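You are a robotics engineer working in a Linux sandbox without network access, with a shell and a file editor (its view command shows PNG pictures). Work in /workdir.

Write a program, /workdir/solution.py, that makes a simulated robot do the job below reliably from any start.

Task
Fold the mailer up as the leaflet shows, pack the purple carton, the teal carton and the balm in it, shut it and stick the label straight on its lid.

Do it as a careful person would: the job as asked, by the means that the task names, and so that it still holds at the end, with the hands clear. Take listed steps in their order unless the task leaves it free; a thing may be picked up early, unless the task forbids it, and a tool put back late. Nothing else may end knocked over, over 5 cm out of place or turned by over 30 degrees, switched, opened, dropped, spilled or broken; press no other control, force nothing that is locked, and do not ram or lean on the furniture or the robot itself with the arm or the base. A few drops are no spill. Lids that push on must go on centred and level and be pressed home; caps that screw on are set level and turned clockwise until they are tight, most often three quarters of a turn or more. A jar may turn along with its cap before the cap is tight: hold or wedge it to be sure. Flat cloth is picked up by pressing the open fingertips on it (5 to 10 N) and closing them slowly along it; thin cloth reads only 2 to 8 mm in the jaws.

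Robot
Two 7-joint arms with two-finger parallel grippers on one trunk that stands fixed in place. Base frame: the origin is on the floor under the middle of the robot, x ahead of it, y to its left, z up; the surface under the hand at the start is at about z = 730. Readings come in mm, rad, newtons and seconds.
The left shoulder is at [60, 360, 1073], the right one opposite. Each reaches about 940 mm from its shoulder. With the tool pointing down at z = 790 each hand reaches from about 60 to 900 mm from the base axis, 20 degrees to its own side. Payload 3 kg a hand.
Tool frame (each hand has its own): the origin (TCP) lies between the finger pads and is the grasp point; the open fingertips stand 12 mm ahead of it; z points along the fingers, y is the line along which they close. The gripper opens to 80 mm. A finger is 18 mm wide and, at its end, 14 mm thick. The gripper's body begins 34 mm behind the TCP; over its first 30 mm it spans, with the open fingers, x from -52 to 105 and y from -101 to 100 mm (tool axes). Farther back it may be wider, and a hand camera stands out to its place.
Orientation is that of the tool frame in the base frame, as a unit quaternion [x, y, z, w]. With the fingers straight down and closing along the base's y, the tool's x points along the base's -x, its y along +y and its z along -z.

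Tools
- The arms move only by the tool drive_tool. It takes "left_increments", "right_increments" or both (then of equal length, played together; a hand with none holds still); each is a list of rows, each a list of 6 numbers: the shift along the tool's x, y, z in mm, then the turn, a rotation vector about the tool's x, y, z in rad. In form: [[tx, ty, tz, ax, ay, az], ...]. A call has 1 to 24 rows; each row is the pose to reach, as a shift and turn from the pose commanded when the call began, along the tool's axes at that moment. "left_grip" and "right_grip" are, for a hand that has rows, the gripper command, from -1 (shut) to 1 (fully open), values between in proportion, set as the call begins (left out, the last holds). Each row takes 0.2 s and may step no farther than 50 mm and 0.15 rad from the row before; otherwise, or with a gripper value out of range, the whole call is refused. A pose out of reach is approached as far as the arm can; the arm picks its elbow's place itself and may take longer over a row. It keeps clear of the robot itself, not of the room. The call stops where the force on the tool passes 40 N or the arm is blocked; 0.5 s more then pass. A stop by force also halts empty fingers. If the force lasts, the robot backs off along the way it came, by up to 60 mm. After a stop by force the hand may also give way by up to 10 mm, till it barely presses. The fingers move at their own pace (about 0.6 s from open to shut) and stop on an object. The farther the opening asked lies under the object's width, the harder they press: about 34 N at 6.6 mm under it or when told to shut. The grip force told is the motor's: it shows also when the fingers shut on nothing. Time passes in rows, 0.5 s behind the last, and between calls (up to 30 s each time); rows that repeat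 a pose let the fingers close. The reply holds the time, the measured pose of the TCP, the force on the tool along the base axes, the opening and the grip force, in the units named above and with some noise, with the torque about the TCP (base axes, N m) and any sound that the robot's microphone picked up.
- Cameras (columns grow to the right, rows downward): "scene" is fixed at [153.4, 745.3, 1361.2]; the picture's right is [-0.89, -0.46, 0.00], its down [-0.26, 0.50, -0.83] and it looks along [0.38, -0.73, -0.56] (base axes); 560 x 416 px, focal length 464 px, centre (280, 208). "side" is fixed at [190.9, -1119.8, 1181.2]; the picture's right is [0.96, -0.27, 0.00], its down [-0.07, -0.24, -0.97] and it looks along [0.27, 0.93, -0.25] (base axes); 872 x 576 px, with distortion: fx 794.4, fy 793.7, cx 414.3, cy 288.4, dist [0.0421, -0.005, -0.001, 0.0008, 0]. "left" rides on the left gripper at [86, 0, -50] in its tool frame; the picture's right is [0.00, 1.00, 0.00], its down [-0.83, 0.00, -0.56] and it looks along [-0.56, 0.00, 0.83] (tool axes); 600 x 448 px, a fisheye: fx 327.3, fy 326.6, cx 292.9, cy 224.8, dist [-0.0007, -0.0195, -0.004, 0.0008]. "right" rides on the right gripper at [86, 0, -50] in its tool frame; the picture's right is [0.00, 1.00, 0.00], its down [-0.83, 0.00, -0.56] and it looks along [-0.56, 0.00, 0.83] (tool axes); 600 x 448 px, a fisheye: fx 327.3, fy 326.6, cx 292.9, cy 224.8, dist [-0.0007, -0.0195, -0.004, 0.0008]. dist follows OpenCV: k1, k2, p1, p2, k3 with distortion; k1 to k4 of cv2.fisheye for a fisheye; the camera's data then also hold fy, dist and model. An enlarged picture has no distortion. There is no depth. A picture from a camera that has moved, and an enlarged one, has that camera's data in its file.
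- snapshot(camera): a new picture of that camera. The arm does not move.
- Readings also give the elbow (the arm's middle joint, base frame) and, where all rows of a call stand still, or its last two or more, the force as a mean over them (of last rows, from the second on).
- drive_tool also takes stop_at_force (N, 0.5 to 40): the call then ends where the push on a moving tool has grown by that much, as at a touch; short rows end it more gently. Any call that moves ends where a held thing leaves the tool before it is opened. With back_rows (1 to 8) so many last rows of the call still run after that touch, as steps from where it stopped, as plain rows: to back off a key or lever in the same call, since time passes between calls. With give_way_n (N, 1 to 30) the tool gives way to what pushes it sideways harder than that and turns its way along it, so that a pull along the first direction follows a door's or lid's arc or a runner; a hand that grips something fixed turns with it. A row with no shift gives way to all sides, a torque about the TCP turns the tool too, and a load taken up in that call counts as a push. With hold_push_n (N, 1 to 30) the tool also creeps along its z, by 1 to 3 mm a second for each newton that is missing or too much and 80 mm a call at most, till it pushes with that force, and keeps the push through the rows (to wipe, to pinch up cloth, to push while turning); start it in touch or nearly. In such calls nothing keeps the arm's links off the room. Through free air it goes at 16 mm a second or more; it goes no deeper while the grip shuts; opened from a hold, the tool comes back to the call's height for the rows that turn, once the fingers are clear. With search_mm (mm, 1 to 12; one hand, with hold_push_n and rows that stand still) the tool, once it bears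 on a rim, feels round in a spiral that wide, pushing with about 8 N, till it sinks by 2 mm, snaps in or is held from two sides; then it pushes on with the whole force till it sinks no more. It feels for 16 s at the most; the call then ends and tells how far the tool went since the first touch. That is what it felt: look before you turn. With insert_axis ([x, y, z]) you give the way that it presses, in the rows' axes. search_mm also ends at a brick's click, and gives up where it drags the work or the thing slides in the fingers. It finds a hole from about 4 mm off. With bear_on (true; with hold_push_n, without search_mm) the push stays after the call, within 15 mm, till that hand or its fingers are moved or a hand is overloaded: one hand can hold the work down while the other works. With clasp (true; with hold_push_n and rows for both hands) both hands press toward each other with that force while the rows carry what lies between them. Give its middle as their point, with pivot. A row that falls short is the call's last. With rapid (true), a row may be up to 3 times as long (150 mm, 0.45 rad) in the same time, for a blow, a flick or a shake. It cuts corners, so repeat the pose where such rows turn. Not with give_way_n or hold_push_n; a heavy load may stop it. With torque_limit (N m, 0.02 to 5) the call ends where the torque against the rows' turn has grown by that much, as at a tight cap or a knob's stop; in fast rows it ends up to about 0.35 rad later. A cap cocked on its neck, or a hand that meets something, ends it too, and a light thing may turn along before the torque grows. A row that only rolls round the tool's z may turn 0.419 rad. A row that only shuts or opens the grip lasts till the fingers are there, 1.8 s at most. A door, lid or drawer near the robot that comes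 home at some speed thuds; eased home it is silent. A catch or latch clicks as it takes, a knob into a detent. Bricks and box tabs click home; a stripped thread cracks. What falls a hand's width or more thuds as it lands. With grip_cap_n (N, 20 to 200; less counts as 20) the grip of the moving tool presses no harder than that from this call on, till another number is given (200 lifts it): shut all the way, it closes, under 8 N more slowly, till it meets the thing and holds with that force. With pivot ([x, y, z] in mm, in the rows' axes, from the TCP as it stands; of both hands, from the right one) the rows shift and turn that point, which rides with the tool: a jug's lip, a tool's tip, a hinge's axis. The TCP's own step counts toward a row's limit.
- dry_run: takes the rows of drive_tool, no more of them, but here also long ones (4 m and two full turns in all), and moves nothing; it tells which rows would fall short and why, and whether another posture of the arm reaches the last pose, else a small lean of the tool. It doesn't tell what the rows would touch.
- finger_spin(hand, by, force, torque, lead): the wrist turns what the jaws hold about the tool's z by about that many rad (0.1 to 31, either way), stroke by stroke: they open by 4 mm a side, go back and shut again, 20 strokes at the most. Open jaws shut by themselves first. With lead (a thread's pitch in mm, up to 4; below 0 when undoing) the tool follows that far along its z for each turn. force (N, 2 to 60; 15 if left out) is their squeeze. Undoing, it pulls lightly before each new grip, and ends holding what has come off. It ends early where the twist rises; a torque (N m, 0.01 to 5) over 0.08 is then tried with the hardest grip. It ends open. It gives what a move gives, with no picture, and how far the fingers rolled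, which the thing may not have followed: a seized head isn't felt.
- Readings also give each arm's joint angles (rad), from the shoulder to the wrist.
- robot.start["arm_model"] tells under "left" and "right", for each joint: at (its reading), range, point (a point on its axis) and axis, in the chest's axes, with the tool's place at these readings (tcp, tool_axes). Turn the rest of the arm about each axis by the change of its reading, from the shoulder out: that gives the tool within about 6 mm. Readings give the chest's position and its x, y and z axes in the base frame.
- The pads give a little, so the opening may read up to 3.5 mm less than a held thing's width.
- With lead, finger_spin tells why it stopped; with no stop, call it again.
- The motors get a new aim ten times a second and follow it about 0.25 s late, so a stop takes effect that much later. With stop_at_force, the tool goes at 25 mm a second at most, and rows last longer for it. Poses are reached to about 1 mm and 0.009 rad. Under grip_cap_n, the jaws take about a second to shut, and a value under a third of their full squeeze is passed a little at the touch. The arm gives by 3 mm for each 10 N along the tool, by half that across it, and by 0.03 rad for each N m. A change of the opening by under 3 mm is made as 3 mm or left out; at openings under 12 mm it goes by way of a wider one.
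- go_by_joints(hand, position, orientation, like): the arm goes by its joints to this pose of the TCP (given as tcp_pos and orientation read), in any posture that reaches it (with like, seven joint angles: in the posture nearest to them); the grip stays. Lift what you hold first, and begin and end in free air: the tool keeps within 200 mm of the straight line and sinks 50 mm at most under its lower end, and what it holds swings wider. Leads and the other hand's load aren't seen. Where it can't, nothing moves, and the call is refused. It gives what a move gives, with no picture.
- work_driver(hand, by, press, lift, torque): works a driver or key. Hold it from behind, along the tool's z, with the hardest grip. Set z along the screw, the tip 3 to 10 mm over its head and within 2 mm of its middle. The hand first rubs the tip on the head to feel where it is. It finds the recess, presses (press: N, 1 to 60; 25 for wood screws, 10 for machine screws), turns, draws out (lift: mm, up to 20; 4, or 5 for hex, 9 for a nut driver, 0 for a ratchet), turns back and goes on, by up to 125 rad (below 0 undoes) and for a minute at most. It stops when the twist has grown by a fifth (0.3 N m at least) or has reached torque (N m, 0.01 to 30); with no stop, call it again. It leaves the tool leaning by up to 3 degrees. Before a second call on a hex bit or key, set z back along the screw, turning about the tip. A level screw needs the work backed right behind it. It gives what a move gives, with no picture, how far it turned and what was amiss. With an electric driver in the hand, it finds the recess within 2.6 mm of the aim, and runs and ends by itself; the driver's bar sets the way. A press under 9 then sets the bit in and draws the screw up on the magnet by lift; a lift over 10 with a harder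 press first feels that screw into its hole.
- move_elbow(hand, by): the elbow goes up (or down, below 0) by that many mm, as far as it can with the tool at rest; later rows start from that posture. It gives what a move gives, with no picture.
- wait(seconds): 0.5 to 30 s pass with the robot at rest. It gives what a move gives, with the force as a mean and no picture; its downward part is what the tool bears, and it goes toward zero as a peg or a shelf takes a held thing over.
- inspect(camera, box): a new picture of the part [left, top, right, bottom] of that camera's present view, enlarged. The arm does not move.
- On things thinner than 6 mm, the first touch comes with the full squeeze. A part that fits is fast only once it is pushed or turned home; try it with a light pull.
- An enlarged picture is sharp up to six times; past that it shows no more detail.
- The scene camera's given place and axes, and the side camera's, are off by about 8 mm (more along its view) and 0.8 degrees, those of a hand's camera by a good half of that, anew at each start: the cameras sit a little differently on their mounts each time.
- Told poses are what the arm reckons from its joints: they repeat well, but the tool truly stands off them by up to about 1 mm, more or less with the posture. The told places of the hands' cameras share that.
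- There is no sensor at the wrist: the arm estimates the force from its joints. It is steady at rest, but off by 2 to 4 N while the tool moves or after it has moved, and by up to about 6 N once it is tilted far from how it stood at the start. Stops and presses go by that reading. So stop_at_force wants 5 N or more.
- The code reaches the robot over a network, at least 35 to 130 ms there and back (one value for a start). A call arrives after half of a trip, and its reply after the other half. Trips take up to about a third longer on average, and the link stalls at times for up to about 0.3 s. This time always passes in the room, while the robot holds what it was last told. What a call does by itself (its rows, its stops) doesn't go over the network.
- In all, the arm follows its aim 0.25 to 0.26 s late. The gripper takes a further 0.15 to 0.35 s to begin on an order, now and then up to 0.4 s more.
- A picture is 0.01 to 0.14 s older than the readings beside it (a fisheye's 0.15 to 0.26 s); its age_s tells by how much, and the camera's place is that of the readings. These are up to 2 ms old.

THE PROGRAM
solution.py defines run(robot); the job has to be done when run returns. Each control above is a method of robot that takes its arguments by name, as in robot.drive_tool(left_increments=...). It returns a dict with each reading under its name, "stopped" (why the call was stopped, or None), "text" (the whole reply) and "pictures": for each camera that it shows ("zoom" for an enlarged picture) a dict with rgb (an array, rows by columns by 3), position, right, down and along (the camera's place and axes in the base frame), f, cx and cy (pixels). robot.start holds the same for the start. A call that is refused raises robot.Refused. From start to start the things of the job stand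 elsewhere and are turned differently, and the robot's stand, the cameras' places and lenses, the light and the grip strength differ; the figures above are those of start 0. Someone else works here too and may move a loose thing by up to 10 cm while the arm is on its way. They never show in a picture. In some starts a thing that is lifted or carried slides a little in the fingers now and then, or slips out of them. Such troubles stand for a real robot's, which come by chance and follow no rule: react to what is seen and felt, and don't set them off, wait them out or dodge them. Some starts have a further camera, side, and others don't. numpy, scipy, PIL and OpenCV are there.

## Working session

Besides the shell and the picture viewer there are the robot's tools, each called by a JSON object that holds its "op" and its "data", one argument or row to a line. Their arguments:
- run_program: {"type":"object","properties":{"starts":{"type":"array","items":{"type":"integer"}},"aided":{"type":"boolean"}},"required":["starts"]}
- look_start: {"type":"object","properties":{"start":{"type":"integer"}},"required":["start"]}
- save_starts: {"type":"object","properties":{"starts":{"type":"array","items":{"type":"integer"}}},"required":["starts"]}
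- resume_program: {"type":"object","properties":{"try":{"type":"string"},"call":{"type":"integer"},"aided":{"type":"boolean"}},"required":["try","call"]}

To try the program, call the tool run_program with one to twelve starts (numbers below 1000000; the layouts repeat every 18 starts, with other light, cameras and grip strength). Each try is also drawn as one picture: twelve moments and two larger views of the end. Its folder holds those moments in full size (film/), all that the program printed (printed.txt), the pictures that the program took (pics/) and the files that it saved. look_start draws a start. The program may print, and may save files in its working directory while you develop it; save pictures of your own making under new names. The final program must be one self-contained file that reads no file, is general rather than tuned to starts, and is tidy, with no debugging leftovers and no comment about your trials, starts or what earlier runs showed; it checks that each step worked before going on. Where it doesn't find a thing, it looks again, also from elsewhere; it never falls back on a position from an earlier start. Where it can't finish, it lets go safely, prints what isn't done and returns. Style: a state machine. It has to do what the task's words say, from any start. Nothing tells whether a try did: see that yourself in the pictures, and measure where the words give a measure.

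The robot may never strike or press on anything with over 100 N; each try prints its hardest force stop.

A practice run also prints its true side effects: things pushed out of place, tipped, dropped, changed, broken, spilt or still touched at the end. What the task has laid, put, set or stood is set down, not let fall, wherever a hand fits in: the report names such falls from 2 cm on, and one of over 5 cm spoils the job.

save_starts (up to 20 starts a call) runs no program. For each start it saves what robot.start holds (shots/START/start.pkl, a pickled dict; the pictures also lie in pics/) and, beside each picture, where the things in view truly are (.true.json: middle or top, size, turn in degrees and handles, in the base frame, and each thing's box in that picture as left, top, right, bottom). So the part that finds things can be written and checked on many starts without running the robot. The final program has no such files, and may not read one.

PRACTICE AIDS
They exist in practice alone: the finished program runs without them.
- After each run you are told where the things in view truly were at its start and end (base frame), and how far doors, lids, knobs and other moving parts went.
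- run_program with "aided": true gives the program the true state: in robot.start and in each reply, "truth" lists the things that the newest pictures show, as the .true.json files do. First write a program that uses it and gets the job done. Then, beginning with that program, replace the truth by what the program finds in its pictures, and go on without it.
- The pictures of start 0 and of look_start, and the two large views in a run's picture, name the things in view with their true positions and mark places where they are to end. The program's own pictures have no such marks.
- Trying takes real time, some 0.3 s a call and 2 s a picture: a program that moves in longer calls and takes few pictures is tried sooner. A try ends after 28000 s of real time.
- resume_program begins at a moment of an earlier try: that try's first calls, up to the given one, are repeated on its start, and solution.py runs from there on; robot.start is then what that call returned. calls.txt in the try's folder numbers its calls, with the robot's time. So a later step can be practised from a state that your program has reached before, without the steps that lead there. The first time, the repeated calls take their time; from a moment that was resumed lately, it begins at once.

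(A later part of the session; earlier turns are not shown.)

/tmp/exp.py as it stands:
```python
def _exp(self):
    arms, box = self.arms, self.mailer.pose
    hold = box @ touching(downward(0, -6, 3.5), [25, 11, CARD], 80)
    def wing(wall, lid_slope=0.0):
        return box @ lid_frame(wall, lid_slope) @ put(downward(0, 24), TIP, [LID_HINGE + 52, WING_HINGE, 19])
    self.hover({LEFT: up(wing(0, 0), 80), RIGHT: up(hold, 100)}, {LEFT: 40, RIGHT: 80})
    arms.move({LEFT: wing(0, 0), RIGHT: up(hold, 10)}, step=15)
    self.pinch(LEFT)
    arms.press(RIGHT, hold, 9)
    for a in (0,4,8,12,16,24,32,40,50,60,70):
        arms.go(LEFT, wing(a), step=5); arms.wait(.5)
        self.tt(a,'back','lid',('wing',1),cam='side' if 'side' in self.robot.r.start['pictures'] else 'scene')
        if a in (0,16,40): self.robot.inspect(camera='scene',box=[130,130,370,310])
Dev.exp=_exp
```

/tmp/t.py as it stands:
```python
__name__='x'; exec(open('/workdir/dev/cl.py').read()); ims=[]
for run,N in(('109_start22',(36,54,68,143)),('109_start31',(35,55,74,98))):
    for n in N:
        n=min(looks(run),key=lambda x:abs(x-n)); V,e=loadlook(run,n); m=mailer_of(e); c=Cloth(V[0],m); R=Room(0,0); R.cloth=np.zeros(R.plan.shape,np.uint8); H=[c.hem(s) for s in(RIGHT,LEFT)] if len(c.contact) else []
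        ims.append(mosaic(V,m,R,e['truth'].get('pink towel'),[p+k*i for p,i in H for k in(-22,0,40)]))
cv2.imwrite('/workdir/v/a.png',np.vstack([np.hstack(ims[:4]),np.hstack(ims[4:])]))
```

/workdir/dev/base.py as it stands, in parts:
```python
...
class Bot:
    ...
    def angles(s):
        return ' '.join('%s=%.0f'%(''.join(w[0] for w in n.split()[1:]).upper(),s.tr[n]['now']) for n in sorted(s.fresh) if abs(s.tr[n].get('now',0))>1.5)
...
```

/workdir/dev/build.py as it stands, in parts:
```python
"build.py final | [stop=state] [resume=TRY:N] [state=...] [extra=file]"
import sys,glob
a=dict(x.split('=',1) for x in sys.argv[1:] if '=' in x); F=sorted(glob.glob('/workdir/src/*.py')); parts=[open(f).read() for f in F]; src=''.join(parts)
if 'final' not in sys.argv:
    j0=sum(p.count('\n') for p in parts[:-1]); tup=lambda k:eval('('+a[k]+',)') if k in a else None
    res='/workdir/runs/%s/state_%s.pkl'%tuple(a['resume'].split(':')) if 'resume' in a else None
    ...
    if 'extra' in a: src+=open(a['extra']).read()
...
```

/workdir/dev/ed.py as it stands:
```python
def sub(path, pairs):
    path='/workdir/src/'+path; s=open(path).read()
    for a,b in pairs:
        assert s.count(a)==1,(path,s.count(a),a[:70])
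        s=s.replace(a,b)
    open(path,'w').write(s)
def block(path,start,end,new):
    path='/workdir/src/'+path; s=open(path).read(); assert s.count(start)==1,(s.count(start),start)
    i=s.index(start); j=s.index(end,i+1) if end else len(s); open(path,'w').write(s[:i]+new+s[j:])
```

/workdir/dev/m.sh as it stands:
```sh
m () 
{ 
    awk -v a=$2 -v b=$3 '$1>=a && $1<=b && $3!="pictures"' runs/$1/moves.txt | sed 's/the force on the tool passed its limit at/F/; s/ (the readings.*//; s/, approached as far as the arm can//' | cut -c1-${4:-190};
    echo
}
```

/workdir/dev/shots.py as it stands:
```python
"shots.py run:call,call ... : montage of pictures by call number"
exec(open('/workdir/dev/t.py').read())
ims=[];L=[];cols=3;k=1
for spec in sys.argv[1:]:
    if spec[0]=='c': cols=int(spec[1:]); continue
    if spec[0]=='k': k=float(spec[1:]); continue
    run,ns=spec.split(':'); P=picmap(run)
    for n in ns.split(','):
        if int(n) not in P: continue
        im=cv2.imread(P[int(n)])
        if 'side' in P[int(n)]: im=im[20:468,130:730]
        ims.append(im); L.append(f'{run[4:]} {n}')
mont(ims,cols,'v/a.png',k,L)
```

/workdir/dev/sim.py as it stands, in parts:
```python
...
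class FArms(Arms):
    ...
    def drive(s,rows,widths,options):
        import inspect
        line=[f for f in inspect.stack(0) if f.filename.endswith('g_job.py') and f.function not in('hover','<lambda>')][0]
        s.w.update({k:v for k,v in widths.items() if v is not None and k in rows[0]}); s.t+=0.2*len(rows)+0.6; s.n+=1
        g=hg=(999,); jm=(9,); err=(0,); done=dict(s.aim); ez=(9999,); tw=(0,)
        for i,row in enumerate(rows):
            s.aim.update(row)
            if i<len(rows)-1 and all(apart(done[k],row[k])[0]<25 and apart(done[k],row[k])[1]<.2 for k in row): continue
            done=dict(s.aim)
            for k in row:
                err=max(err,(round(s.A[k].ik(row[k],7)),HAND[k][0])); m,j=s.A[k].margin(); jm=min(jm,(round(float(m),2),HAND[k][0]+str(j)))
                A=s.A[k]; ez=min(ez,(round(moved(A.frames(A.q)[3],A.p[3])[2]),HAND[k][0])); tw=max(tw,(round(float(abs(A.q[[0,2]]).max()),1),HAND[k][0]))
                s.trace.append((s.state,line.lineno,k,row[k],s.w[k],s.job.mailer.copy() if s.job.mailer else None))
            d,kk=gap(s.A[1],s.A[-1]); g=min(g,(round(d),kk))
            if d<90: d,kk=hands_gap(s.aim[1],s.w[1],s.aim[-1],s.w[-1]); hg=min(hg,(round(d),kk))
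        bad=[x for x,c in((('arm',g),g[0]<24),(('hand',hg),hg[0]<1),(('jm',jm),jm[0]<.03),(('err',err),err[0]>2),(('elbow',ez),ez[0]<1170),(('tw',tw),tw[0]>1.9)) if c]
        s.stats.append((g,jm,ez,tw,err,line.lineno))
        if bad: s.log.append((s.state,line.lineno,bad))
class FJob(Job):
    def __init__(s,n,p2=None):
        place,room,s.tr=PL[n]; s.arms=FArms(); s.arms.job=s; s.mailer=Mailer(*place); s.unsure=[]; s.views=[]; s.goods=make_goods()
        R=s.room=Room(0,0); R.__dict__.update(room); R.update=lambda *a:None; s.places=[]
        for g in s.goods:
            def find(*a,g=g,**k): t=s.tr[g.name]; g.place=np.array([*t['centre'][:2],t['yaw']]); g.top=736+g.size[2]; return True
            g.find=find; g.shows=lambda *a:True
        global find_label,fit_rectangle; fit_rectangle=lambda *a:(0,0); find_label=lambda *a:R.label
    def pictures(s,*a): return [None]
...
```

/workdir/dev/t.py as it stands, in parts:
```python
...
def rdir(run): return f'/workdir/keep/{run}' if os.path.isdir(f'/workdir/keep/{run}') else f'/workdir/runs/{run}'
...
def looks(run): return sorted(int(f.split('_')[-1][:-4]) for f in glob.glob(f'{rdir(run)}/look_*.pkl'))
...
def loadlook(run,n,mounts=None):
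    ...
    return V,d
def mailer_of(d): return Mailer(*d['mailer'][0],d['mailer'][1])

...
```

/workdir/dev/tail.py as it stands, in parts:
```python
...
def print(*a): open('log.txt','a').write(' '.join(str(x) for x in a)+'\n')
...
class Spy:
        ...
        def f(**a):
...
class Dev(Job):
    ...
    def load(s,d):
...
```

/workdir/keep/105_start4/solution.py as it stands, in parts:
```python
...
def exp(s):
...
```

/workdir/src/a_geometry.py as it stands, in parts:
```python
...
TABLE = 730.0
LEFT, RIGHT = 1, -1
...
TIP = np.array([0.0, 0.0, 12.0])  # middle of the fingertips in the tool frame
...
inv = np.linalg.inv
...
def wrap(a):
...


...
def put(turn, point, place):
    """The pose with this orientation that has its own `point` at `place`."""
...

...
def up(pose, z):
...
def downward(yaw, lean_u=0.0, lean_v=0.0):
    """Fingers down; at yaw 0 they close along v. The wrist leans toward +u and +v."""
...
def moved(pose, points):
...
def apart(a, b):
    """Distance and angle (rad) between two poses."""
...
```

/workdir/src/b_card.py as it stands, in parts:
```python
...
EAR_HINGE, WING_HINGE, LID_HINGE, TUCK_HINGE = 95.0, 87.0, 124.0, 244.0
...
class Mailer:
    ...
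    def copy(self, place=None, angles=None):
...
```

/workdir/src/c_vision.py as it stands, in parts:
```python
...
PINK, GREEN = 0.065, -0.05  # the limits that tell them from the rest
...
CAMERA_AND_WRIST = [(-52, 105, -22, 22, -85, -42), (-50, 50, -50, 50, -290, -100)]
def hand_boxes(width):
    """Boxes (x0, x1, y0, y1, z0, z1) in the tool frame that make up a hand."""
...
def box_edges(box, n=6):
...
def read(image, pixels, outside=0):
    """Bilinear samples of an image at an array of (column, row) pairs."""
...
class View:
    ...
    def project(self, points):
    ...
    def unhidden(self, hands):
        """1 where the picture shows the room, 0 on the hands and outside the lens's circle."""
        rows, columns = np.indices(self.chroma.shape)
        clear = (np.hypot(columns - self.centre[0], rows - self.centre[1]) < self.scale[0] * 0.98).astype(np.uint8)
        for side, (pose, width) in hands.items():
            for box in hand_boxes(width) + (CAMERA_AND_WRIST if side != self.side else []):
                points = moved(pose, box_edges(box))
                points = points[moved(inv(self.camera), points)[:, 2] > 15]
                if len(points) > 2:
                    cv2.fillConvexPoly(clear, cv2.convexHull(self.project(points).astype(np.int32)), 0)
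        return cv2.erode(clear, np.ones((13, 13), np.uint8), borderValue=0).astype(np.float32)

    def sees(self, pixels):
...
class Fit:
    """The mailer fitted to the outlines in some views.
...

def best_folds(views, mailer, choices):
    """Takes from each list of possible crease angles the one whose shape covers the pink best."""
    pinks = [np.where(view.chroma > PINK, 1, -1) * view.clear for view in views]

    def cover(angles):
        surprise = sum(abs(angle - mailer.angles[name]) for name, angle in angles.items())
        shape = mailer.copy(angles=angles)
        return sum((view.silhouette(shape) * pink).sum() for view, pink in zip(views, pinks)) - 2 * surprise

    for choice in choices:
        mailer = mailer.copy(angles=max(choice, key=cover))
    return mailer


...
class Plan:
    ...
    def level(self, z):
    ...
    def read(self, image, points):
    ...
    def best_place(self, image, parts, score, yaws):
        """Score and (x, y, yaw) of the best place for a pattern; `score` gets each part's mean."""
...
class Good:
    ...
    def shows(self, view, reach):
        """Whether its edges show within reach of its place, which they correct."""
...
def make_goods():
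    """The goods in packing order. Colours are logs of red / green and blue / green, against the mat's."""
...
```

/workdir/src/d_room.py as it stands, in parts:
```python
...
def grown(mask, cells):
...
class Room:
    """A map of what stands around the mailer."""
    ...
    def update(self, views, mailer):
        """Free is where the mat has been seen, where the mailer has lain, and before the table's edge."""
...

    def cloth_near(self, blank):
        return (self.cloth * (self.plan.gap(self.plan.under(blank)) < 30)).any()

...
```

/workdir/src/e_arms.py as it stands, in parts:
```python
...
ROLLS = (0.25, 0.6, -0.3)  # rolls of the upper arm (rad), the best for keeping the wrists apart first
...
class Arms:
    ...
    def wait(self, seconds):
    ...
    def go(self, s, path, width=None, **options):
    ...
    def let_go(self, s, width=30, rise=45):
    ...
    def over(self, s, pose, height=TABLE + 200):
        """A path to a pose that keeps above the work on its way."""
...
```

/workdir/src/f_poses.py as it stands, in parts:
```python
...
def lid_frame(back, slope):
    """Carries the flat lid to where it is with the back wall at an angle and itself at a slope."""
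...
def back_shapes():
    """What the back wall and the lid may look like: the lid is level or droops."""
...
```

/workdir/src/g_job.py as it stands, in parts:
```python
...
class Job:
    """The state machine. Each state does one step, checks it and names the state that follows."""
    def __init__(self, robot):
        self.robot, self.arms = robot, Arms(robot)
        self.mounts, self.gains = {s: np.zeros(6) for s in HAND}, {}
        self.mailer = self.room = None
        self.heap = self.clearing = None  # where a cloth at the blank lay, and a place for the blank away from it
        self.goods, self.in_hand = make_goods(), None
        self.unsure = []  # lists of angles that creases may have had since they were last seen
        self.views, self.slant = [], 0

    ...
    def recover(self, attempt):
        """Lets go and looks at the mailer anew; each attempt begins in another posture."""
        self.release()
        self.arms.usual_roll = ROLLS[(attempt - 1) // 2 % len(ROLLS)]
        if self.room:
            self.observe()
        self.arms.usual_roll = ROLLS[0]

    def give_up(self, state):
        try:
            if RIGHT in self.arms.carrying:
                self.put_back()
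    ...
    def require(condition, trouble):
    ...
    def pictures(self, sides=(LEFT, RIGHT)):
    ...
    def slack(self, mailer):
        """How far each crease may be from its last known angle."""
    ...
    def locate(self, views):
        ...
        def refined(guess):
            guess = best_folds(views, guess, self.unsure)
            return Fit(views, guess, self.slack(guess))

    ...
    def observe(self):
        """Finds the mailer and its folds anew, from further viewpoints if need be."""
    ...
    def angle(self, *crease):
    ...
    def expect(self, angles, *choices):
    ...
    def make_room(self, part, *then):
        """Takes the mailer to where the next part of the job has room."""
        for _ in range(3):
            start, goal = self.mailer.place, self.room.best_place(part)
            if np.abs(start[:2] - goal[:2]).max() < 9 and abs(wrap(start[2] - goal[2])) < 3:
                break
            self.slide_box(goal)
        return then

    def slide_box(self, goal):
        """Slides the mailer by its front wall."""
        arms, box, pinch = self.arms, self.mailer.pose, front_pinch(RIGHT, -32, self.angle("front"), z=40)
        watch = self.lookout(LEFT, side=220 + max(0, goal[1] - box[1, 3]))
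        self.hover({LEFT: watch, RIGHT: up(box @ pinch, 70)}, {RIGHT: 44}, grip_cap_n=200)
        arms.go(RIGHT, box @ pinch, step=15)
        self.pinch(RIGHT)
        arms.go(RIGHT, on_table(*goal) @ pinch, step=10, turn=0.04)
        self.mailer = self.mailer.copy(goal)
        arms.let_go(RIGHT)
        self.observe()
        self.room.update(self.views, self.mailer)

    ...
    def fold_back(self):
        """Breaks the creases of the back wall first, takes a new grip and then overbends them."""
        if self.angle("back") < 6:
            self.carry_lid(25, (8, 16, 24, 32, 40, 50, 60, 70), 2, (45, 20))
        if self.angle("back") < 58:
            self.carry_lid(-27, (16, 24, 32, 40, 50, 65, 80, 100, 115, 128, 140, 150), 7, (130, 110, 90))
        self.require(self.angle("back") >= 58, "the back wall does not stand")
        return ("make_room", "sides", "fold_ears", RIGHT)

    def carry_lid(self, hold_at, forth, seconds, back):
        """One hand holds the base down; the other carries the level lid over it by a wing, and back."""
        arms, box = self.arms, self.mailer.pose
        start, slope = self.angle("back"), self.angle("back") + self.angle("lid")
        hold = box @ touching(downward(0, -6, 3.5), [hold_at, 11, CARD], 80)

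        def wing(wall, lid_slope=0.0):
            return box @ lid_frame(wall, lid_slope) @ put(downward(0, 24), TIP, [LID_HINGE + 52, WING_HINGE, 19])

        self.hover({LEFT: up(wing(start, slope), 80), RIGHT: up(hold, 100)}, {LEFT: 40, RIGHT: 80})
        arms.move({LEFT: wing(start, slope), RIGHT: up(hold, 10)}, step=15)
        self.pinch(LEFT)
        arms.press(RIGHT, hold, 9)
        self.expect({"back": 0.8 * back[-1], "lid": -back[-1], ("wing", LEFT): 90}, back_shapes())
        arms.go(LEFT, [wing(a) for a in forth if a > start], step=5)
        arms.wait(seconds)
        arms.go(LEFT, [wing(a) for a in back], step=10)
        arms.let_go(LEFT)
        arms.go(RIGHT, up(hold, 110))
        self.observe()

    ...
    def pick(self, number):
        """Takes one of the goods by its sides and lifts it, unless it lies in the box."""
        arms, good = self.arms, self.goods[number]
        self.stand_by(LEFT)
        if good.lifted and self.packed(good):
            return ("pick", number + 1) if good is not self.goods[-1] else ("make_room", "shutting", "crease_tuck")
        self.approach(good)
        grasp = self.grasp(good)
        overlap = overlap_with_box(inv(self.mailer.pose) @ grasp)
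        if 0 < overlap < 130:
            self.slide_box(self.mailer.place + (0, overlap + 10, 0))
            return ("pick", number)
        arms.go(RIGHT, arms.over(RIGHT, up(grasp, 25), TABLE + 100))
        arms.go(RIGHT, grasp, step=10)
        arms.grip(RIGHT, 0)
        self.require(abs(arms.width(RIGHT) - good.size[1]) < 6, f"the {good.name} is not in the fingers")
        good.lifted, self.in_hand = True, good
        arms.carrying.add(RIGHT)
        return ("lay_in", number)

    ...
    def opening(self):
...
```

```bash
cd /workdir && sed -i 's/LID_HINGE + 52/LID_HINGE + 24/; /inspect/d' /tmp/exp.py && python - <<'E'
s=open('/tmp/exp.py').read()
s=s.replace("Dev.exp=_exp","""    arms.wait(1); arms.go(LEFT,[wing(45),wing(20)],step=10); arms.let_go(LEFT); arms.go(RIGHT, up(hold,110))
    self.expect({"back": 16, "lid": -20, ("wing", LEFT): 90}, back_shapes()); self.observe()
    self.fold_back()
Dev.exp=_exp""")
open('/tmp/exp.py','w').write(s)
E
python dev/build.py resume=122_start232:85 state="'exp'" extra=/tmp/exp.py
```

```text
(no output)
```

{"op": "resume_program", "data": {
  "try": "122_start232",
  "call": 85,
  "aided": true
}}

```text
start 232: the program ran to its end; ended at 215 s after 71 calls; force stops 0; side effects: none; picture: runs/124_start232/film.png
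truly, at the start (base frame, mm): mailer middle [541.0, 50.0, 731.0], turned -76.0 degrees; purple carton middle [751.0, -235.0, 749.0], turned 143.0 degrees; mailer inside top [545.0, 51.0, 733.0], turned -76.0 degrees; teal carton middle [787.0, -191.0, 749.0], turned 141.0 degrees; balm middle [822.0, -147.0, 747.0], turned 138.0 degrees; label middle [527.0, -254.0, 805.0], turned -77.0 degrees; mailer left back ear middle [600.0, 191.0, 731.0], turned to 0.0 degrees (shut 90.0, open 0.0); mailer left outer wall middle [509.0, 176.0, 731.0], turned to 0.0 degrees (shut 90.0, open 0.0); mailer left wall top middle [500.0, 209.0, 731.0], turned to 0.0 degrees (shut 90.0, open 0.0); mailer left inner wall middle [492.0, 242.0, 731.0], turned to 0.0 degrees (shut 90.0, open 0.0); mailer left lid wing middle [693.0, 203.0, 731.0], turned to 0.0 degrees (shut 90.0, open 0.0); mailer back wall middle [632.0, 73.0, 731.0], turned to -0.0 degrees (shut 90.0, open 0.0); label feeder middle [565.0, -246.0, 767.0], turned -77.0 degrees; mailer left front ear middle [422.0, 145.0, 731.0], turned to -0.0 degrees (shut 90.0, open 0.0); swatch stick middle [674.0, -418.0, 748.0], turned 89.0 degrees; mailer lid middle [720.0, 96.0, 731.0], turned to -0.0 degrees (shut 90.0, open 0.0)
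truly, at the end (base frame, mm): mailer middle [463.0, 84.0, 732.0], turned -90.0 degrees; purple carton middle [751.0, -235.0, 749.0], turned 143.0 degrees; mailer inside top [467.0, 84.0, 733.0], turned -90.0 degrees; teal carton middle [787.0, -191.0, 749.0], turned 141.0 degrees; balm middle [822.0, -147.0, 747.0], turned 138.0 degrees; label middle [527.0, -254.0, 805.0], turned -77.0 degrees; mailer right back ear middle [534.0, -39.0, 760.0], turned to -1.0 degrees (shut 90.0, open 0.0); mailer left back ear middle [536.0, 206.0, 760.0], turned to -1.0 degrees (shut 90.0, open 0.0); mailer right lid wing middle [610.0, -1.0, 795.0], turned to 96.0 degrees (shut 90.0, open 0.0); mailer left lid wing middle [611.0, 170.0, 795.0], turned to 90.0 degrees (shut 90.0, open 0.0); mailer left inner wall middle [464.0, 283.0, 732.0], turned to -0.0 degrees (shut 90.0, open 0.0); mailer right inner wall middle [462.0, -115.0, 732.0], turned to -0.0 degrees (shut 90.0, open 0.0); label feeder middle [565.0, -246.0, 767.0], turned -77.0 degrees; mailer left wall top middle [464.0, 249.0, 732.0], turned to 0.1 degrees (shut 90.0, open 0.0); mailer right wall top middle [463.0, -81.0, 732.0], turned to 0.1 degrees (shut 90.0, open 0.0); mailer left front ear middle [393.0, 207.0, 760.0], turned to -7.7 degrees (shut 90.0, open 0.0)
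truly, parts that move: mailer left back ear turns from 90 (shut) to 0 (open) degrees: 0 at the start, -6.4 to 0.1 on the way, -1 at the end; mailer left outer wall turns from 90 (shut) to 0 (open) degrees: 0 at the start, 0 to 0 on the way, 0 at the end; mailer left wall top turns from 90 (shut) to 0 (open) degrees: 0 at the start, 0 to 0.1 on the way, 0.1 at the end; mailer left inner wall turns from 90 (shut) to 0 (open) degrees: 0 at the start, 0 to 0 on the way, -0 at the end; mailer left lid wing turns from 90 (shut) to 0 (open) degrees: 0 at the start, 0 to 98 on the way, 90 at the end; mailer back wall turns from 90 (shut) to 0 (open) degrees: -0 at the start, -0 to 137.9 on the way, 71.3 at the end; mailer left front ear turns from 90 (shut) to 0 (open) degrees: -0 at the start, -7.7 to -0 on the way, -7.7 at the end; mailer lid turns from 90 (shut) to 0 (open) degrees: -0 at the start, -140 to -0 on the way, -88.8 at the end
```

```bash
cd /workdir && cat runs/124_start232/log.txt | cut -c1-200; grep carry_lid runs/124_start232/moves.txt
```

```text
[85 125s/1] exp
   0 96 [-1.7 4.8 1.0] yaw -1.0 tilt 0 B=-0.0 L=-0.0 lw=90.7 [1 1 7] [ 1  0 12] 19.6
   4 99 [-2.7 4.8 1.0] yaw -1.0 tilt 0 B=0.9 L=-1.3 lw=90.7 [5 2 1] [-1 -1 14] 19.6
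   8 102 [-2.7 4.8 1.0] yaw -1.0 tilt 0 B=4.6 L=-4.8 lw=90.7 [ 6  1 -2] [-1  0 14] 19.9
   12 105 [-2.7 4.8 1.0] yaw -1.0 tilt 0 B=7.6 L=-7.7 lw=90.8 [ 5  1 -4] [-1 -1 14] 19.6
   16 108 [-2.7 4.8 1.0] yaw -1.0 tilt 0 B=11.1 L=-11.0 lw=91.0 [ 4  2 -5] [-2 -1 14] 19.9
   24 111 [-3.7 4.8 1.0] yaw -1.0 tilt 0 B=17.3 L=-16.7 lw=91.2 [ 5  2 -6] [-3  0 14] 19.9
   32 114 [-3.7 4.8 1.0] yaw -1.0 tilt 0 B=25.2 L=-24.6 lw=91.3 [ 6  4 -6] [-4 -1 15] 19.7
   40 117 [-4.7 4.8 1.0] yaw -1.0 tilt 0 B=33.2 L=-32.6 lw=91.3 [ 6  4 -4] [-4 -1 15] 20.0
   50 120 [-4.7 4.8 1.0] yaw -1.0 tilt 0 B=43.7 L=-43.0 lw=91.4 [ 8  6 -2] [-4 -1 15] 20.1
   60 123 [-4.7 4.8 1.0] yaw 0.0 tilt 0 B=53.4 L=-52.7 lw=91.5 [ 7  6 -1] [-4 -1 15] 20.0
   70 126 [-4.7 4.8 1.0] yaw 0.0 tilt 0 B=62.9 L=-62.2 lw=91.4 [10  7  0] [-4 -1 15] 20.0
   see 135 [464.6 85.2 -0.6] s0.98 d0.3 err[-0.4 0.2 0.4] B=20 L=-27
   see 154 [462.8 84.2 -0.3] s0.97 d0.4 err[-0.2 0.2 -0.3] B=71 L=-88
   towel [] []
END [156 214s/160]
136 180 carry_lid 414  L[173 87 115] F[1 2 2] w40.0 R[-19 -42 107] F[1 0 0] w79.9
140 184 carry_lid 415  L[173 87 35] F[1 1 2] w40.0 R[-18 -42 18] F[0 0 -1] w79.9
141 185 carry_lid 416  L[173 87 35] F[1 1 2] w3.0
142 186 carry_lid 417  R[-18 -42 14] F[1 0 0] w79.9
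143 188 carry_lid 417  R[-18 -42 5] F[3 0 12] w79.5
144 193 carry_lid 419  L[101 88 83] F[7 1 5] w3.0
145 196 carry_lid 419  L[64 88 59] F[8 3 19] w3.0
146 204 carry_lid 420 
147 206 carry_lid 421  L[113 88 81] F[-1 3 -1] w3.0
148 207 carry_lid 422  L[113 87 82] F[-1 1 1] w30.0
149 209 carry_lid 422  L[127 87 159] F[0 1 0] w30.0
150 210 carry_lid 423  R[-19 -43 117] F[1 1 -2] w79.9
```

```bash
cd /workdir && python - <<'E'
exec(open('/workdir/dev/ed.py').read())
sub('c_vision.py',[
('''def best_folds(views, mailer, choices):
    """Takes from each list of possible crease angles the one whose shape covers the pink best."""
    pinks = [np.where(view.chroma > PINK, 1, -1) * view.clear for view in views]
''','''def best_folds(views, mailer, choices, cloth):
    """Takes from each list of possible crease angles the one whose shape best covers the pink beside the cloth."""
    pinks = [np.where(view.chroma > PINK, 1 - view.hull(cloth), -1) * view.clear for view in views]
'''),
('''        clear = (np.hypot(columns - self.centre[0], rows - self.centre[1]) < self.scale[0] * 0.98).astype(np.uint8)
        for side, (pose, width) in hands.items():
            for box in hand_boxes(width) + (CAMERA_AND_WRIST if side != self.side else []):
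                points = moved(pose, box_edges(box))
                points = points[moved(inv(self.camera), points)[:, 2] > 15]
                if len(points) > 2:
                    cv2.fillConvexPoly(clear, cv2.convexHull(self.project(points).astype(np.int32)), 0)
        return cv2.erode(clear, np.ones((13, 13), np.uint8), borderValue=0).astype(np.float32)
''','''        clear = (np.hypot(columns - self.centre[0], rows - self.centre[1]) < self.scale[0] * 0.98).astype(np.float32)
        for side, (pose, width) in hands.items():
            for box in hand_boxes(width) + (CAMERA_AND_WRIST if side != self.side else []):
                clear *= 1 - self.hull(moved(pose, box_edges(box)))
        return cv2.erode(clear, np.ones((13, 13), np.uint8), borderValue=0)

    def hull(self, points):
        """1 where the picture shows the body that some points span."""
        mask, points = np.zeros(self.chroma.shape, np.float32), points[moved(inv(self.camera), points)[:, 2] > 15]
        if len(points) > 2:
            cv2.fillConvexPoly(mask, cv2.convexHull(self.project(points).astype(np.int32)), 1)
        return mask
''')])
sub('d_room.py',[
('''    def cloth_near(self, blank):''','''    def cloth_body(self):
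        """Points that span the cloth."""
        return np.vstack([self.plan.level(TABLE + z)[grown(self.cloth, cells) > 0] for z, cells in ((0, 2), (50, -4))])

    def cloth_near(self, blank):''')])
E
cat > dev/ftest.py <<'E'
exec(open('/workdir/dev/t.py').read())
for run in sorted(os.path.basename(r) for a in sys.argv[1:] for r in glob.glob(f'/workdir/runs/{a}*')):
    S=sorted(int(f.split('_')[-1][:-4]) for f in glob.glob(f'{rdir(run)}/state_*.pkl')); o=run; job=Job.__new__(Job); lo=1
    for n in looks(run):
        d=pickle.load(open(f'{rdir(run)}/look_{n}.pkl','rb'))
        if len(d['sides'])<2 or not d['unsure'] or f' see {n} ' not in open(f'{rdir(run)}/log.txt').read(): continue
        V,d=loadlook(run,n); m=mailer_of(d); job.unsure=d['unsure']
        room=Room(0,0); room.__dict__.update(pickle.load(open(f'{rdir(run)}/state_{max(s for s in S if s<n)}.pkl','rb'))['room'])
        a,b=(best_folds(V,m,d['unsure'],c) for c in (np.zeros((0,3)),room.cloth_body()))
        K={k for c in d['unsure'] for k in c[0]}
        df=lambda x,y:max(abs(x.angles[k]-y.angles[k]) for k in K)
        if df(a,b)>0 or df(b,m)>15:
            F=[Fit(V,g,job.slack(g)) for g in (m,a,b)]
            if df(F[1].mailer,F[2].mailer)>3 or df(F[0].mailer,F[2].mailer)>5: o+=f'\n  {n} {list(K)[0]} '+' '.join(f"{t}{[round(f.mailer.angles[k]) for k in K]}{f.share:.2f}" for t,f in zip(('exp','old','new'),F))
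    print(o,flush=True)
E
(python dev/ftest.py 120 > /tmp/a.txt 2>&1 &  python dev/ftest.py 122 > /tmp/b.txt 2>&1; wait); cat /tmp/a.txt /tmp/b.txt
```

```text
120_start165
120_start167
120_start168
120_start171
120_start172
120_start175
120_start191
  709 tuck exp[89, 86]0.94 old[75, 88]0.94 new[75, 88]0.94
120_start193
122_start216
122_start217
  461 tuck exp[89, 86]0.85 old[89, 10]0.78 new[90, 86]0.85
  492 tuck exp[89, 86]0.84 old[99, 14]0.76 new[90, 86]0.83
  525 tuck exp[89, 86]0.85 old[99, 14]0.77 new[90, 86]0.85
  558 tuck exp[89, 86]0.84 old[94, 12]0.78 new[90, 86]0.84
  592 tuck exp[89, 87]0.86 old[95, 12]0.78 new[90, 87]0.85
  626 tuck exp[89, 87]0.84 old[96, 12]0.77 new[90, 87]0.84
122_start218
122_start220
122_start221
122_start223
122_start224
122_start228
122_start230
122_start231
122_start232
  122 back exp[71, -90]0.22 old[49, -47]0.25 new[49, -47]0.25
  145 back exp[73, -92]0.19 old[73, -68]0.24 new[73, -68]0.24
  149 back exp[68, -78]0.50 old[57, -39]0.70 new[57, -39]0.70
  170 back exp[75, -86]0.53 old[31, -19]0.68 new[31, -19]0.68
  193 back exp[75, -84]0.54 old[36, -26]0.65 new[36, -26]0.65
  216 back exp[75, -86]0.50 old[38, -32]0.61 new[38, -32]0.61
  222 back exp[72, -83]0.57 old[47, -37]0.64 new[47, -37]0.64
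122_start233
```

```bash
cd /workdir && python - <<'E'
exec(open('/workdir/dev/ed.py').read())
sub('g_job.py',[
('''best_folds(views, guess, self.unsure)''','''best_folds(views, guess, self.unsure, self.room.cloth_body())'''),
('''        """Breaks the creases of the back wall first, takes a new grip and then overbends them."""
        if self.angle("back") < 6:
            self.carry_lid(25, (8, 16, 24, 32, 40, 50, 60, 70), 2, (45, 20))
        if self.angle("back") < 58:
            self.carry_lid(-27, (16,''','''        """Breaks the back wall's creases with a grip close to them, then overbends them with the hands further apart."""
        if self.angle("back") < 6:
            self.carry_lid(25, 26, (8, 16, 24, 32, 40, 50, 60, 72), 2, (45, 20))
            self.require(self.angle("back") >= 6, "the back wall does not rise")
        if self.angle("back") < 58:
            self.carry_lid(-27, 52, (16,'''),
('''    def carry_lid(self, hold_at, forth, seconds, back):
        """One hand holds the base down; the other carries the level lid over it by a wing, and back."""
''','''    def carry_lid(self, hold_at, grip_at, forth, seconds, back):
        """One hand holds the base down; the other carries the level lid over it by a wing, and back.

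        The wing's edge bears on the hand's body, which keeps it from turning in the fingers.
        """
'''),
('''        def wing(wall, lid_slope=0.0):
            return box @ lid_frame(wall, lid_slope) @ put(downward(0, 24), TIP, [LID_HINGE + 52, WING_HINGE, 19])
''','''        def wing(wall, lid_slope=0.0):
            grip = put(downward(0, 24), TIP, [LID_HINGE + grip_at, WING_HINGE, 22 - grip_at / 17])
            return box @ lid_frame(wall, lid_slope) @ grip
'''),
('''        if self.room:
            self.observe()
        self.arms.usual_roll = ROLLS[0]
''','''        if self.room:
            self.observe()
        self.arms.usual_roll = ROLLS[0]
        if self.station is not None and not self.arms.carrying and self.opening() > 120:
            if not self.lies_at(self.station, 20, 8):
                self.slide_box(self.station)
'''),
('''        """Lets go and looks at the mailer anew; each attempt begins in another posture."""''',
'''        """Lets go, looks anew and takes a shifted mailer back; each attempt begins in another posture."""'''),
('''        self.goods, self.in_hand = make_goods(), None
''','''        self.station = None  # where the mailer has room for the present part of the job
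        self.goods, self.in_hand = make_goods(), None
'''),
('''            start, goal = self.mailer.place, self.room.best_place(part)
            if np.abs(start[:2] - goal[:2]).max() < 9 and abs(wrap(start[2] - goal[2])) < 3:
                break
            self.slide_box(goal)
        return then
''','''            self.station = self.room.best_place(part)
            if self.lies_at(self.station, 9, 3):
                break
            self.slide_box(self.station)
        return then

    def lies_at(self, place, distance, angle):
        off = self.mailer.place - place
        return np.abs(off[:2]).max() < distance and abs(wrap(off[2])) < angle
'''),
('''        self.mailer = self.mailer.copy(goal)
        arms.let_go(RIGHT)
''','''        self.mailer, self.station = self.mailer.copy(goal), goal
        arms.let_go(RIGHT)
''')])
E
awk 'length>120' src/*.py; sed -n '/fold_wings/,/fold_ears/p' runs/122_start231/log.txt | cut -c1-160 | head -20; . dev/m.sh; m 122_start231 64 124 130;  sed -n '/\[358/,/make_room/p' runs/122_start216/log.txt | cut -c1-160; m 122_start216 358 385 130
```

```text
        """Breaks the back wall's creases with a grip close to them, then overbends them with the hands further apart."""
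[50 71s/96] make_room lid fold_wings
   see 64 [469.6 89.7 0.1] s0.97 d0.4
[64 87s/118] fold_wings
   see 77 [469.6 90.1 0.1] s0.97 d0.4 lw=7 rw=6
   shot 79
fold_wings: a wing does not rise
   see 84 [469.6 90.3 0.1] s0.97 d0.3
[84 110s/146] fold_wings
   see 97 [469.7 90.2 0.0] s0.96 d0.4 lw=12 rw=12
   see 111 [468.8 91.1 -0.5] s0.97 d0.4 lw=96 rw=96
[111 152s/197] fold_back
   ! 120 carry_lid 419 stopped in row 14 (right hand): the force on the tool passed its limit at 40 N (the readings are from after the stop); the commanded pose
   see 132 [467.1 89.8 -0.8] s0.97 d0.3 B=21 L=-28
   see 151 [466.1 87.8 -0.4] s0.97 d0.3 B=72 L=-89
[151 224s/323] make_room sides fold_ears -1
65 92 fold_wings 374  L[198 117 63] F[1 0 0] w59.9 R[199 -117 63] F[2 1 0] w59.6
69 95 fold_wings 375  L[198 117 9] F[1 0 -2] w59.9 R[199 -117 9] F[2 2 1] w59.6
70 96 fold_wings 377  L[198 110 4] F[0 10 2] w61.8 R[199 -110 3] F[-1 -7 5] w61.4
71 99 fold_wings 378  L[199 104 28] F[0 8 1] w61.8 R[200 -104 27] F[3 -8 4] w61.4
72 100 fold_wings 379  L[198 118 50] F[1 -1 -2] w59.9 R[198 -119 50] F[3 1 -1] w59.6
73 104 withdraw 105  L[40 200 260] F[1 -2 -2] w79.9 R[39 -200 260] F[1 3 1] w79.5
74 105 withdraw 108  R[40 -200 260] F[2 3 1] w79.5 q[0.0, -0.01, 0.51, 2.27, 0.0, 0.88, -0.89]
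80 108 withdraw 105  L[41 200 260] F[1 -2 0] w79.9 R[40 -200 260] F[2 4 1] w79.5
81 109 withdraw 108  R[40 -200 260] F[2 3 1] w79.5 q[0.0, -0.01, 0.51, 2.27, 0.0, 0.88, -0.89]
85 115 fold_wings 374  L[198 117 62] F[1 0 0] w59.9 R[199 -117 62] F[2 3 1] w59.6
89 118 fold_wings 375  L[199 117 8] F[0 0 -1] w59.9 R[198 -117 8] F[2 1 0] w59.6
90 119 fold_wings 377  L[198 109 4] F[0 9 2] w61.4 R[199 -109 3] F[-1 -7 4] w61.0
91 122 fold_wings 378  L[198 101 27] F[1 4 -1] w60.7 R[199 -100 27] F[2 -3 2] w60.7
92 123 fold_wings 379  L[198 118 50] F[1 -1 -1] w59.9 R[199 -118 50] F[1 1 1] w59.6
93 127 withdraw 105  L[40 200 260] F[1 -1 -2] w79.9 R[40 -200 260] F[2 1 2] w79.5
94 128 withdraw 108  R[40 -200 260] F[2 1 2] w79.5 q[0.0, -0.01, 0.51, 2.27, 0.01, 0.88, -0.89]
98 133 fold_wings 383  L[198 156 61] F[1 -1 -1] w0.0 R[199 -156 60] F[2 2 1] w0.0
102 136 fold_wings 384  L[199 156 9] F[0 0 -1] w0.0 R[198 -156 10] F[1 2 1] w0.0
103 136 fold_wings 385  L[199 156 1] F[0 -1 -1] w0.0 R[198 -156 1] F[0 1 1] w0.0
104 142 fold_wings 389  L[198 55 10] F[3 -2 1] w0.0 R[198 -55 9] F[2 0 2] w0.0
105 144 fold_wings 390 
106 147 fold_wings 391  L[197 105 82] F[0 -1 -2] w0.0 R[198 -105 83] F[1 1 1] w0.0
107 150 withdraw 105  L[41 199 260] F[1 -2 -2] w79.9 R[40 -200 260] F[2 1 2] w79.9
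108 151 withdraw 108  R[40 -200 260] F[2 1 2] w79.9 q[0.03, -0.01, 0.47, 2.27, 0.01, 0.88, -0.89]
112 158 carry_lid 414  L[176 87 99] F[1 -1 -1] w40.0 R[33 -42 107] F[3 4 0] w79.9
116 161 carry_lid 415  L[175 87 19] F[1 -1 -1] w40.0 R[34 -42 17] F[1 0 0] w79.9
117 162 carry_lid 416  L[176 87 19] F[1 -1 -1] w3.0
118 163 carry_lid 417  R[34 -42 14] F[2 1 2] w79.9
119 165 carry_lid 417  R[31 -41 6] F[0 2 18] w79.9
120 168 carry_lid 419  L[161 89 63] F[3 2 -3] w3.0 stopped in row 14 (right hand): F 40 N
121 169 carry_lid 419  R[31 -41 8] F[-3 -1 27] w79.9
122 171 carry_lid 419  L[153 88 69] F[7 3 -8] w3.0
123 172 carry_lid 419  L[137 87 79] F[7 1 -4] w3.0
124 175 carry_lid 420 

[358 594s/965] pick 2
   shot 369
pick: the balm is not in the fingers
   see 375 [459.4 123.8 -0.1] s0.98 d0.5
[375 616s/991] pick 2
[385 632s/1006] lay_in 2
[393 645s/1024] pick 2
   packed balm True None
[396 648s/1027] make_room shutting crease_tuck
359 597 approach 569  R[222 -309 278] F[2 1 -1] w79.7
362 601 approach 571  R[288 -367 118] F[2 1 2] w42.3
365 604 pick 601  R[289 -366 42] F[1 -1 -1] w42.3
366 605 pick 602  R[290 -366 27] F[-8 -1 19] w41.8
367 608 pick 603  R[292 -363 27] F[3 4 14] w0.0
370 610 release 44  R[292 -363 28] F[2 0 0] w29.9
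371 612 release 48  R[289 -366 188] F[2 0 -2] w29.9
372 615 withdraw 105  L[39 200 260] F[1 0 0] w79.9 R[40 -200 260] F[2 0 -1] w80.1
376 619 stand_by 113  L[19 437 307] F[1 -1 0] w79.9
377 622 approach 569  R[221 -309 278] F[1 0 -1] w80.1
380 627 approach 571  R[301 -353 117] F[2 1 -1] w42.0
383 629 pick 601  R[302 -353 44] F[1 1 -1] w42.0
384 631 pick 602  R[301 -353 17] F[2 -1 1] w42.0
385 632 pick 603  R[301 -353 17] F[2 -1 1] w24.8
```

```bash
cd /workdir && grep -A14 "^359 " runs/122_start216/moves.txt | cut -c1-100;  grep -A10 "^377 " runs/122_start216/moves.txt | cut -c1-100; python dev/shots.py 122_start216:361,364,379,382 c2 k1
```

```text
359 597 approach 569  R[222 -309 278] F[2 1 -1] w79.7
360 598 pictures 82 
   rect [746.4 -243.0 -18.0] 0.51
   rect [746.3 -243.5 -17.0] 0.50
362 601 approach 571  R[288 -367 118] F[2 1 2] w42.3
363 602 pictures 82 
   rect [746.9 -243.1 -17.0] 0.75
365 604 pick 601  R[289 -366 42] F[1 -1 -1] w42.3
366 605 pick 602  R[290 -366 27] F[-8 -1 19] w41.8
367 608 pick 603  R[292 -363 27] F[3 4 14] w0.0
370 610 release 44  R[292 -363 28] F[2 0 0] w29.9
371 612 release 48  R[289 -366 188] F[2 0 -2] w29.9
372 615 withdraw 105  L[39 200 260] F[1 0 0] w79.9 R[40 -200 260] F[2 0 -1] w80.1
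373 616 pictures 82 
376 619 stand_by 113  L[19 437 307] F[1 -1 0] w79.9
377 622 approach 569  R[221 -309 278] F[1 0 -1] w80.1
378 623 pictures 82 
   rect [758.6 -229.9 -17.0] 0.53
   rect [759.1 -230.0 -18.0] 0.60
380 627 approach 571  R[301 -353 117] F[2 1 -1] w42.0
381 628 pictures 82 
   rect [759.7 -229.7 -18.0] 0.79
383 629 pick 601  R[302 -353 44] F[1 1 -1] w42.0
384 631 pick 602  R[301 -353 17] F[2 -1 1] w42.0
385 632 pick 603  R[301 -353 17] F[2 -1 1] w24.8
386 638 lay_in 615  R[2 43 110] F[1 -1 0] w24.8
```

View /workdir/v/a.png

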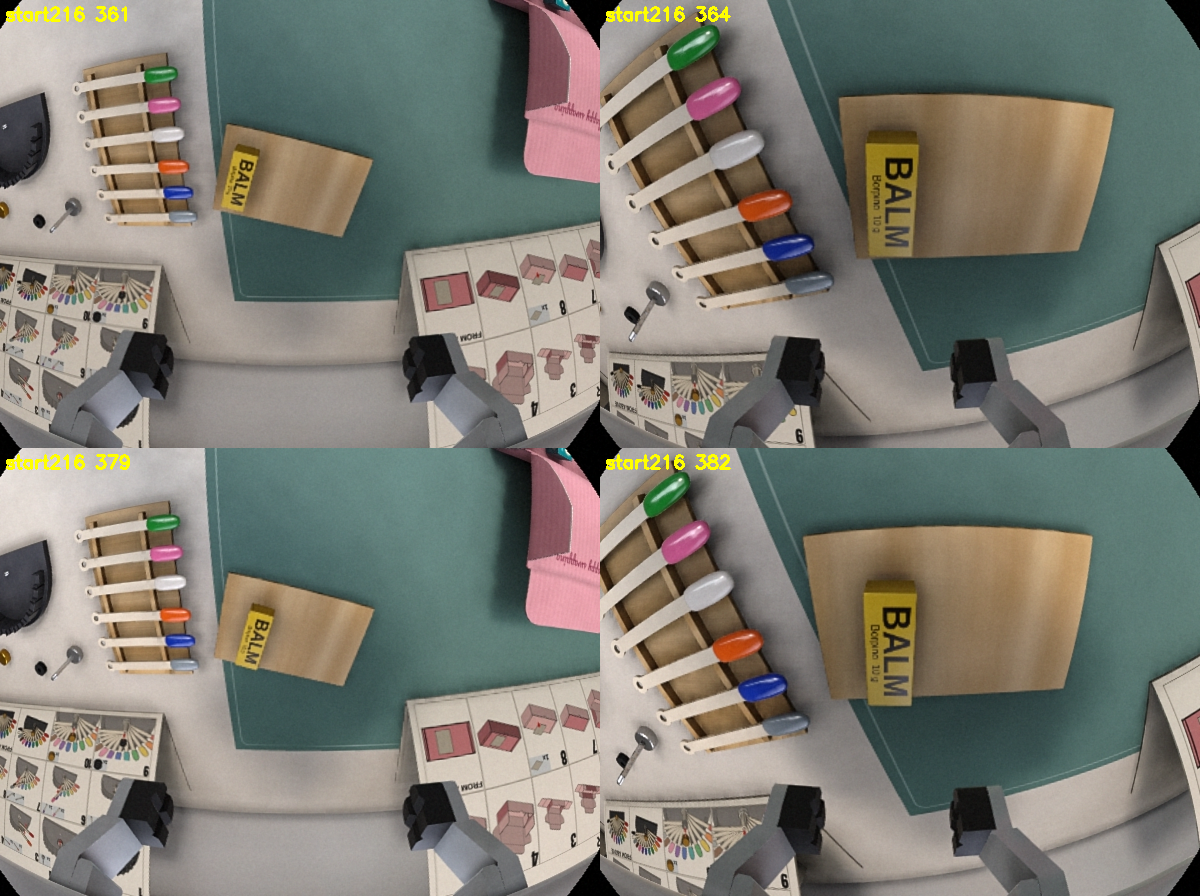

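```bash
cd /workdir && for r in runs/1{19,20,22}*; do grep -A1 "] fold_wings" $r/log.txt | grep -o "lw=.*" | head -1; done | tr '\n' ';'; python - <<'E'
exec(open('/workdir/dev/ed.py').read())
sub('g_job.py',[
('''"""Breaks the back wall's creases with a grip close to them, then overbends them with the hands further apart."""''','''"""Breaks the back wall's creases with a grip close to them, then overbends them with the hands apart."""'''),
('''        arms.go(RIGHT, arms.over(RIGHT, up(grasp, 25), TABLE + 100))
        arms.go(RIGHT, grasp, step=10)
''','''        arms.go(RIGHT, arms.over(RIGHT, up(grasp, 35), TABLE + 100))
        self.require(good.shows(*self.pictures([RIGHT]), 5), f"the {good.name} has been moved")
        arms.go(RIGHT, grasp, step=10)
''')])
E
awk 'length>120' src/*.py; python dev/build.py; python dev/sim.py 0 2>&1 | tail -5
```

```text
lw=8 rw=8;lw=7 rw=7;lw=8 rw=7;lw=9 rw=9;lw=9 rw=9;lw=8 rfe=1/-12 rw=7;lw=9 rw=7;lw=8 rw=8;lw=7 rw=6;lw=8 rw=8;lw=7 rw=7;lw=8 rw=7;lw=9 rw=9;lw=8 rw=8;lw=7 rw=8;lw=7 rw=8;lw=7 rw=8;lw=7 rw=6;lw=8 rw=9;lw=8 rw=7;lw=7 rw=8;lw=9 rw=7;lw=9 rw=8;lw=8 rw=7;lw=7 rw=6;lw=7 rw=7;lw=8 rw=7;           ~~~~~~~~~~~~~~~~~~~~~~~^^^^^^^^^^^^
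  File "/workdir/src/g_job.py", line 790, in take_label
    _, contrast = fit_rectangle(self.pictures([RIGHT]), self.room.label, LABEL, label[2, 3], overhang=FREE_END)
                  ~~~~~~~~~~~~~^^^^^^^^^^^^^^^^^^^^^^^^^^^^^^^^^^^^^^^^^^^^^^^^^^^^^^^^^^^^^^^^^^^^^^^^^^^^^^^^
TypeError: FJob.__init__.<locals>.<lambda>() got an unexpected keyword argument 'overhang'
```

```bash
cd /workdir && grep -n "fit_rectangle" dev/fake.py dev/sim.py; sed -i 's/fit_rectangle"\]=lambda \*a:/fit_rectangle"]=lambda *a,**k:/; s/fit_rectangle'"'"'\]=lambda \*a:/fit_rectangle'"'"']=lambda *a,**k:/; s/fit_rectangle=lambda \*a:/fit_rectangle=lambda *a,**k:/' dev/fake.py dev/sim.py; python dev/sim.py 0 2>&1 | tail -5; grep -n "^RESUME\|^STOP\|^STATE" solution.py
```

```text
dev/sim.py:49:        global find_label,fit_rectangle; fit_rectangle=lambda *a:(0,0); find_label=lambda *a:R.label
           ~~~~~~~~~~~~~~~~~~~~~~~^^^^^^^^^^^^
  File "/workdir/src/g_job.py", line 829, in press_label
    arms, label = self.arms, on_table(*self.stuck_label()[0])
                             ~~~~~~~~^^^^^^^^^^^^^^^^^^^^^^^^
TypeError: __main__.on_table() argument after * must be an iterable, not numpy.float64
1949:STOP=None
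1950:STATE=None
1951:RESUME=None
```

```bash
cd /workdir && grep -n "stuck_label" dev/sim.py
```

```text
54:    def stuck_label(s): return s.mailer.place+(0,-19,0)
```

```bash
cd /workdir && sed -i 's/def stuck_label(s): return s.mailer.place+(0,-19,0)/def stuck_label(s): return s.mailer.place+(0,-19,0),True/' dev/sim.py; python dev/sim.py 0 2>&1 | tail -4 | cut -c1-200; cp -r src bak/src_125
```

```text
   crease_tuck 679 jm(0.02,l6)
   shut_lid 727 elbow(1154,r)
   shut_lid 728 elbow(1164,r)
   lay_label 812 elbow(1167,r)
```

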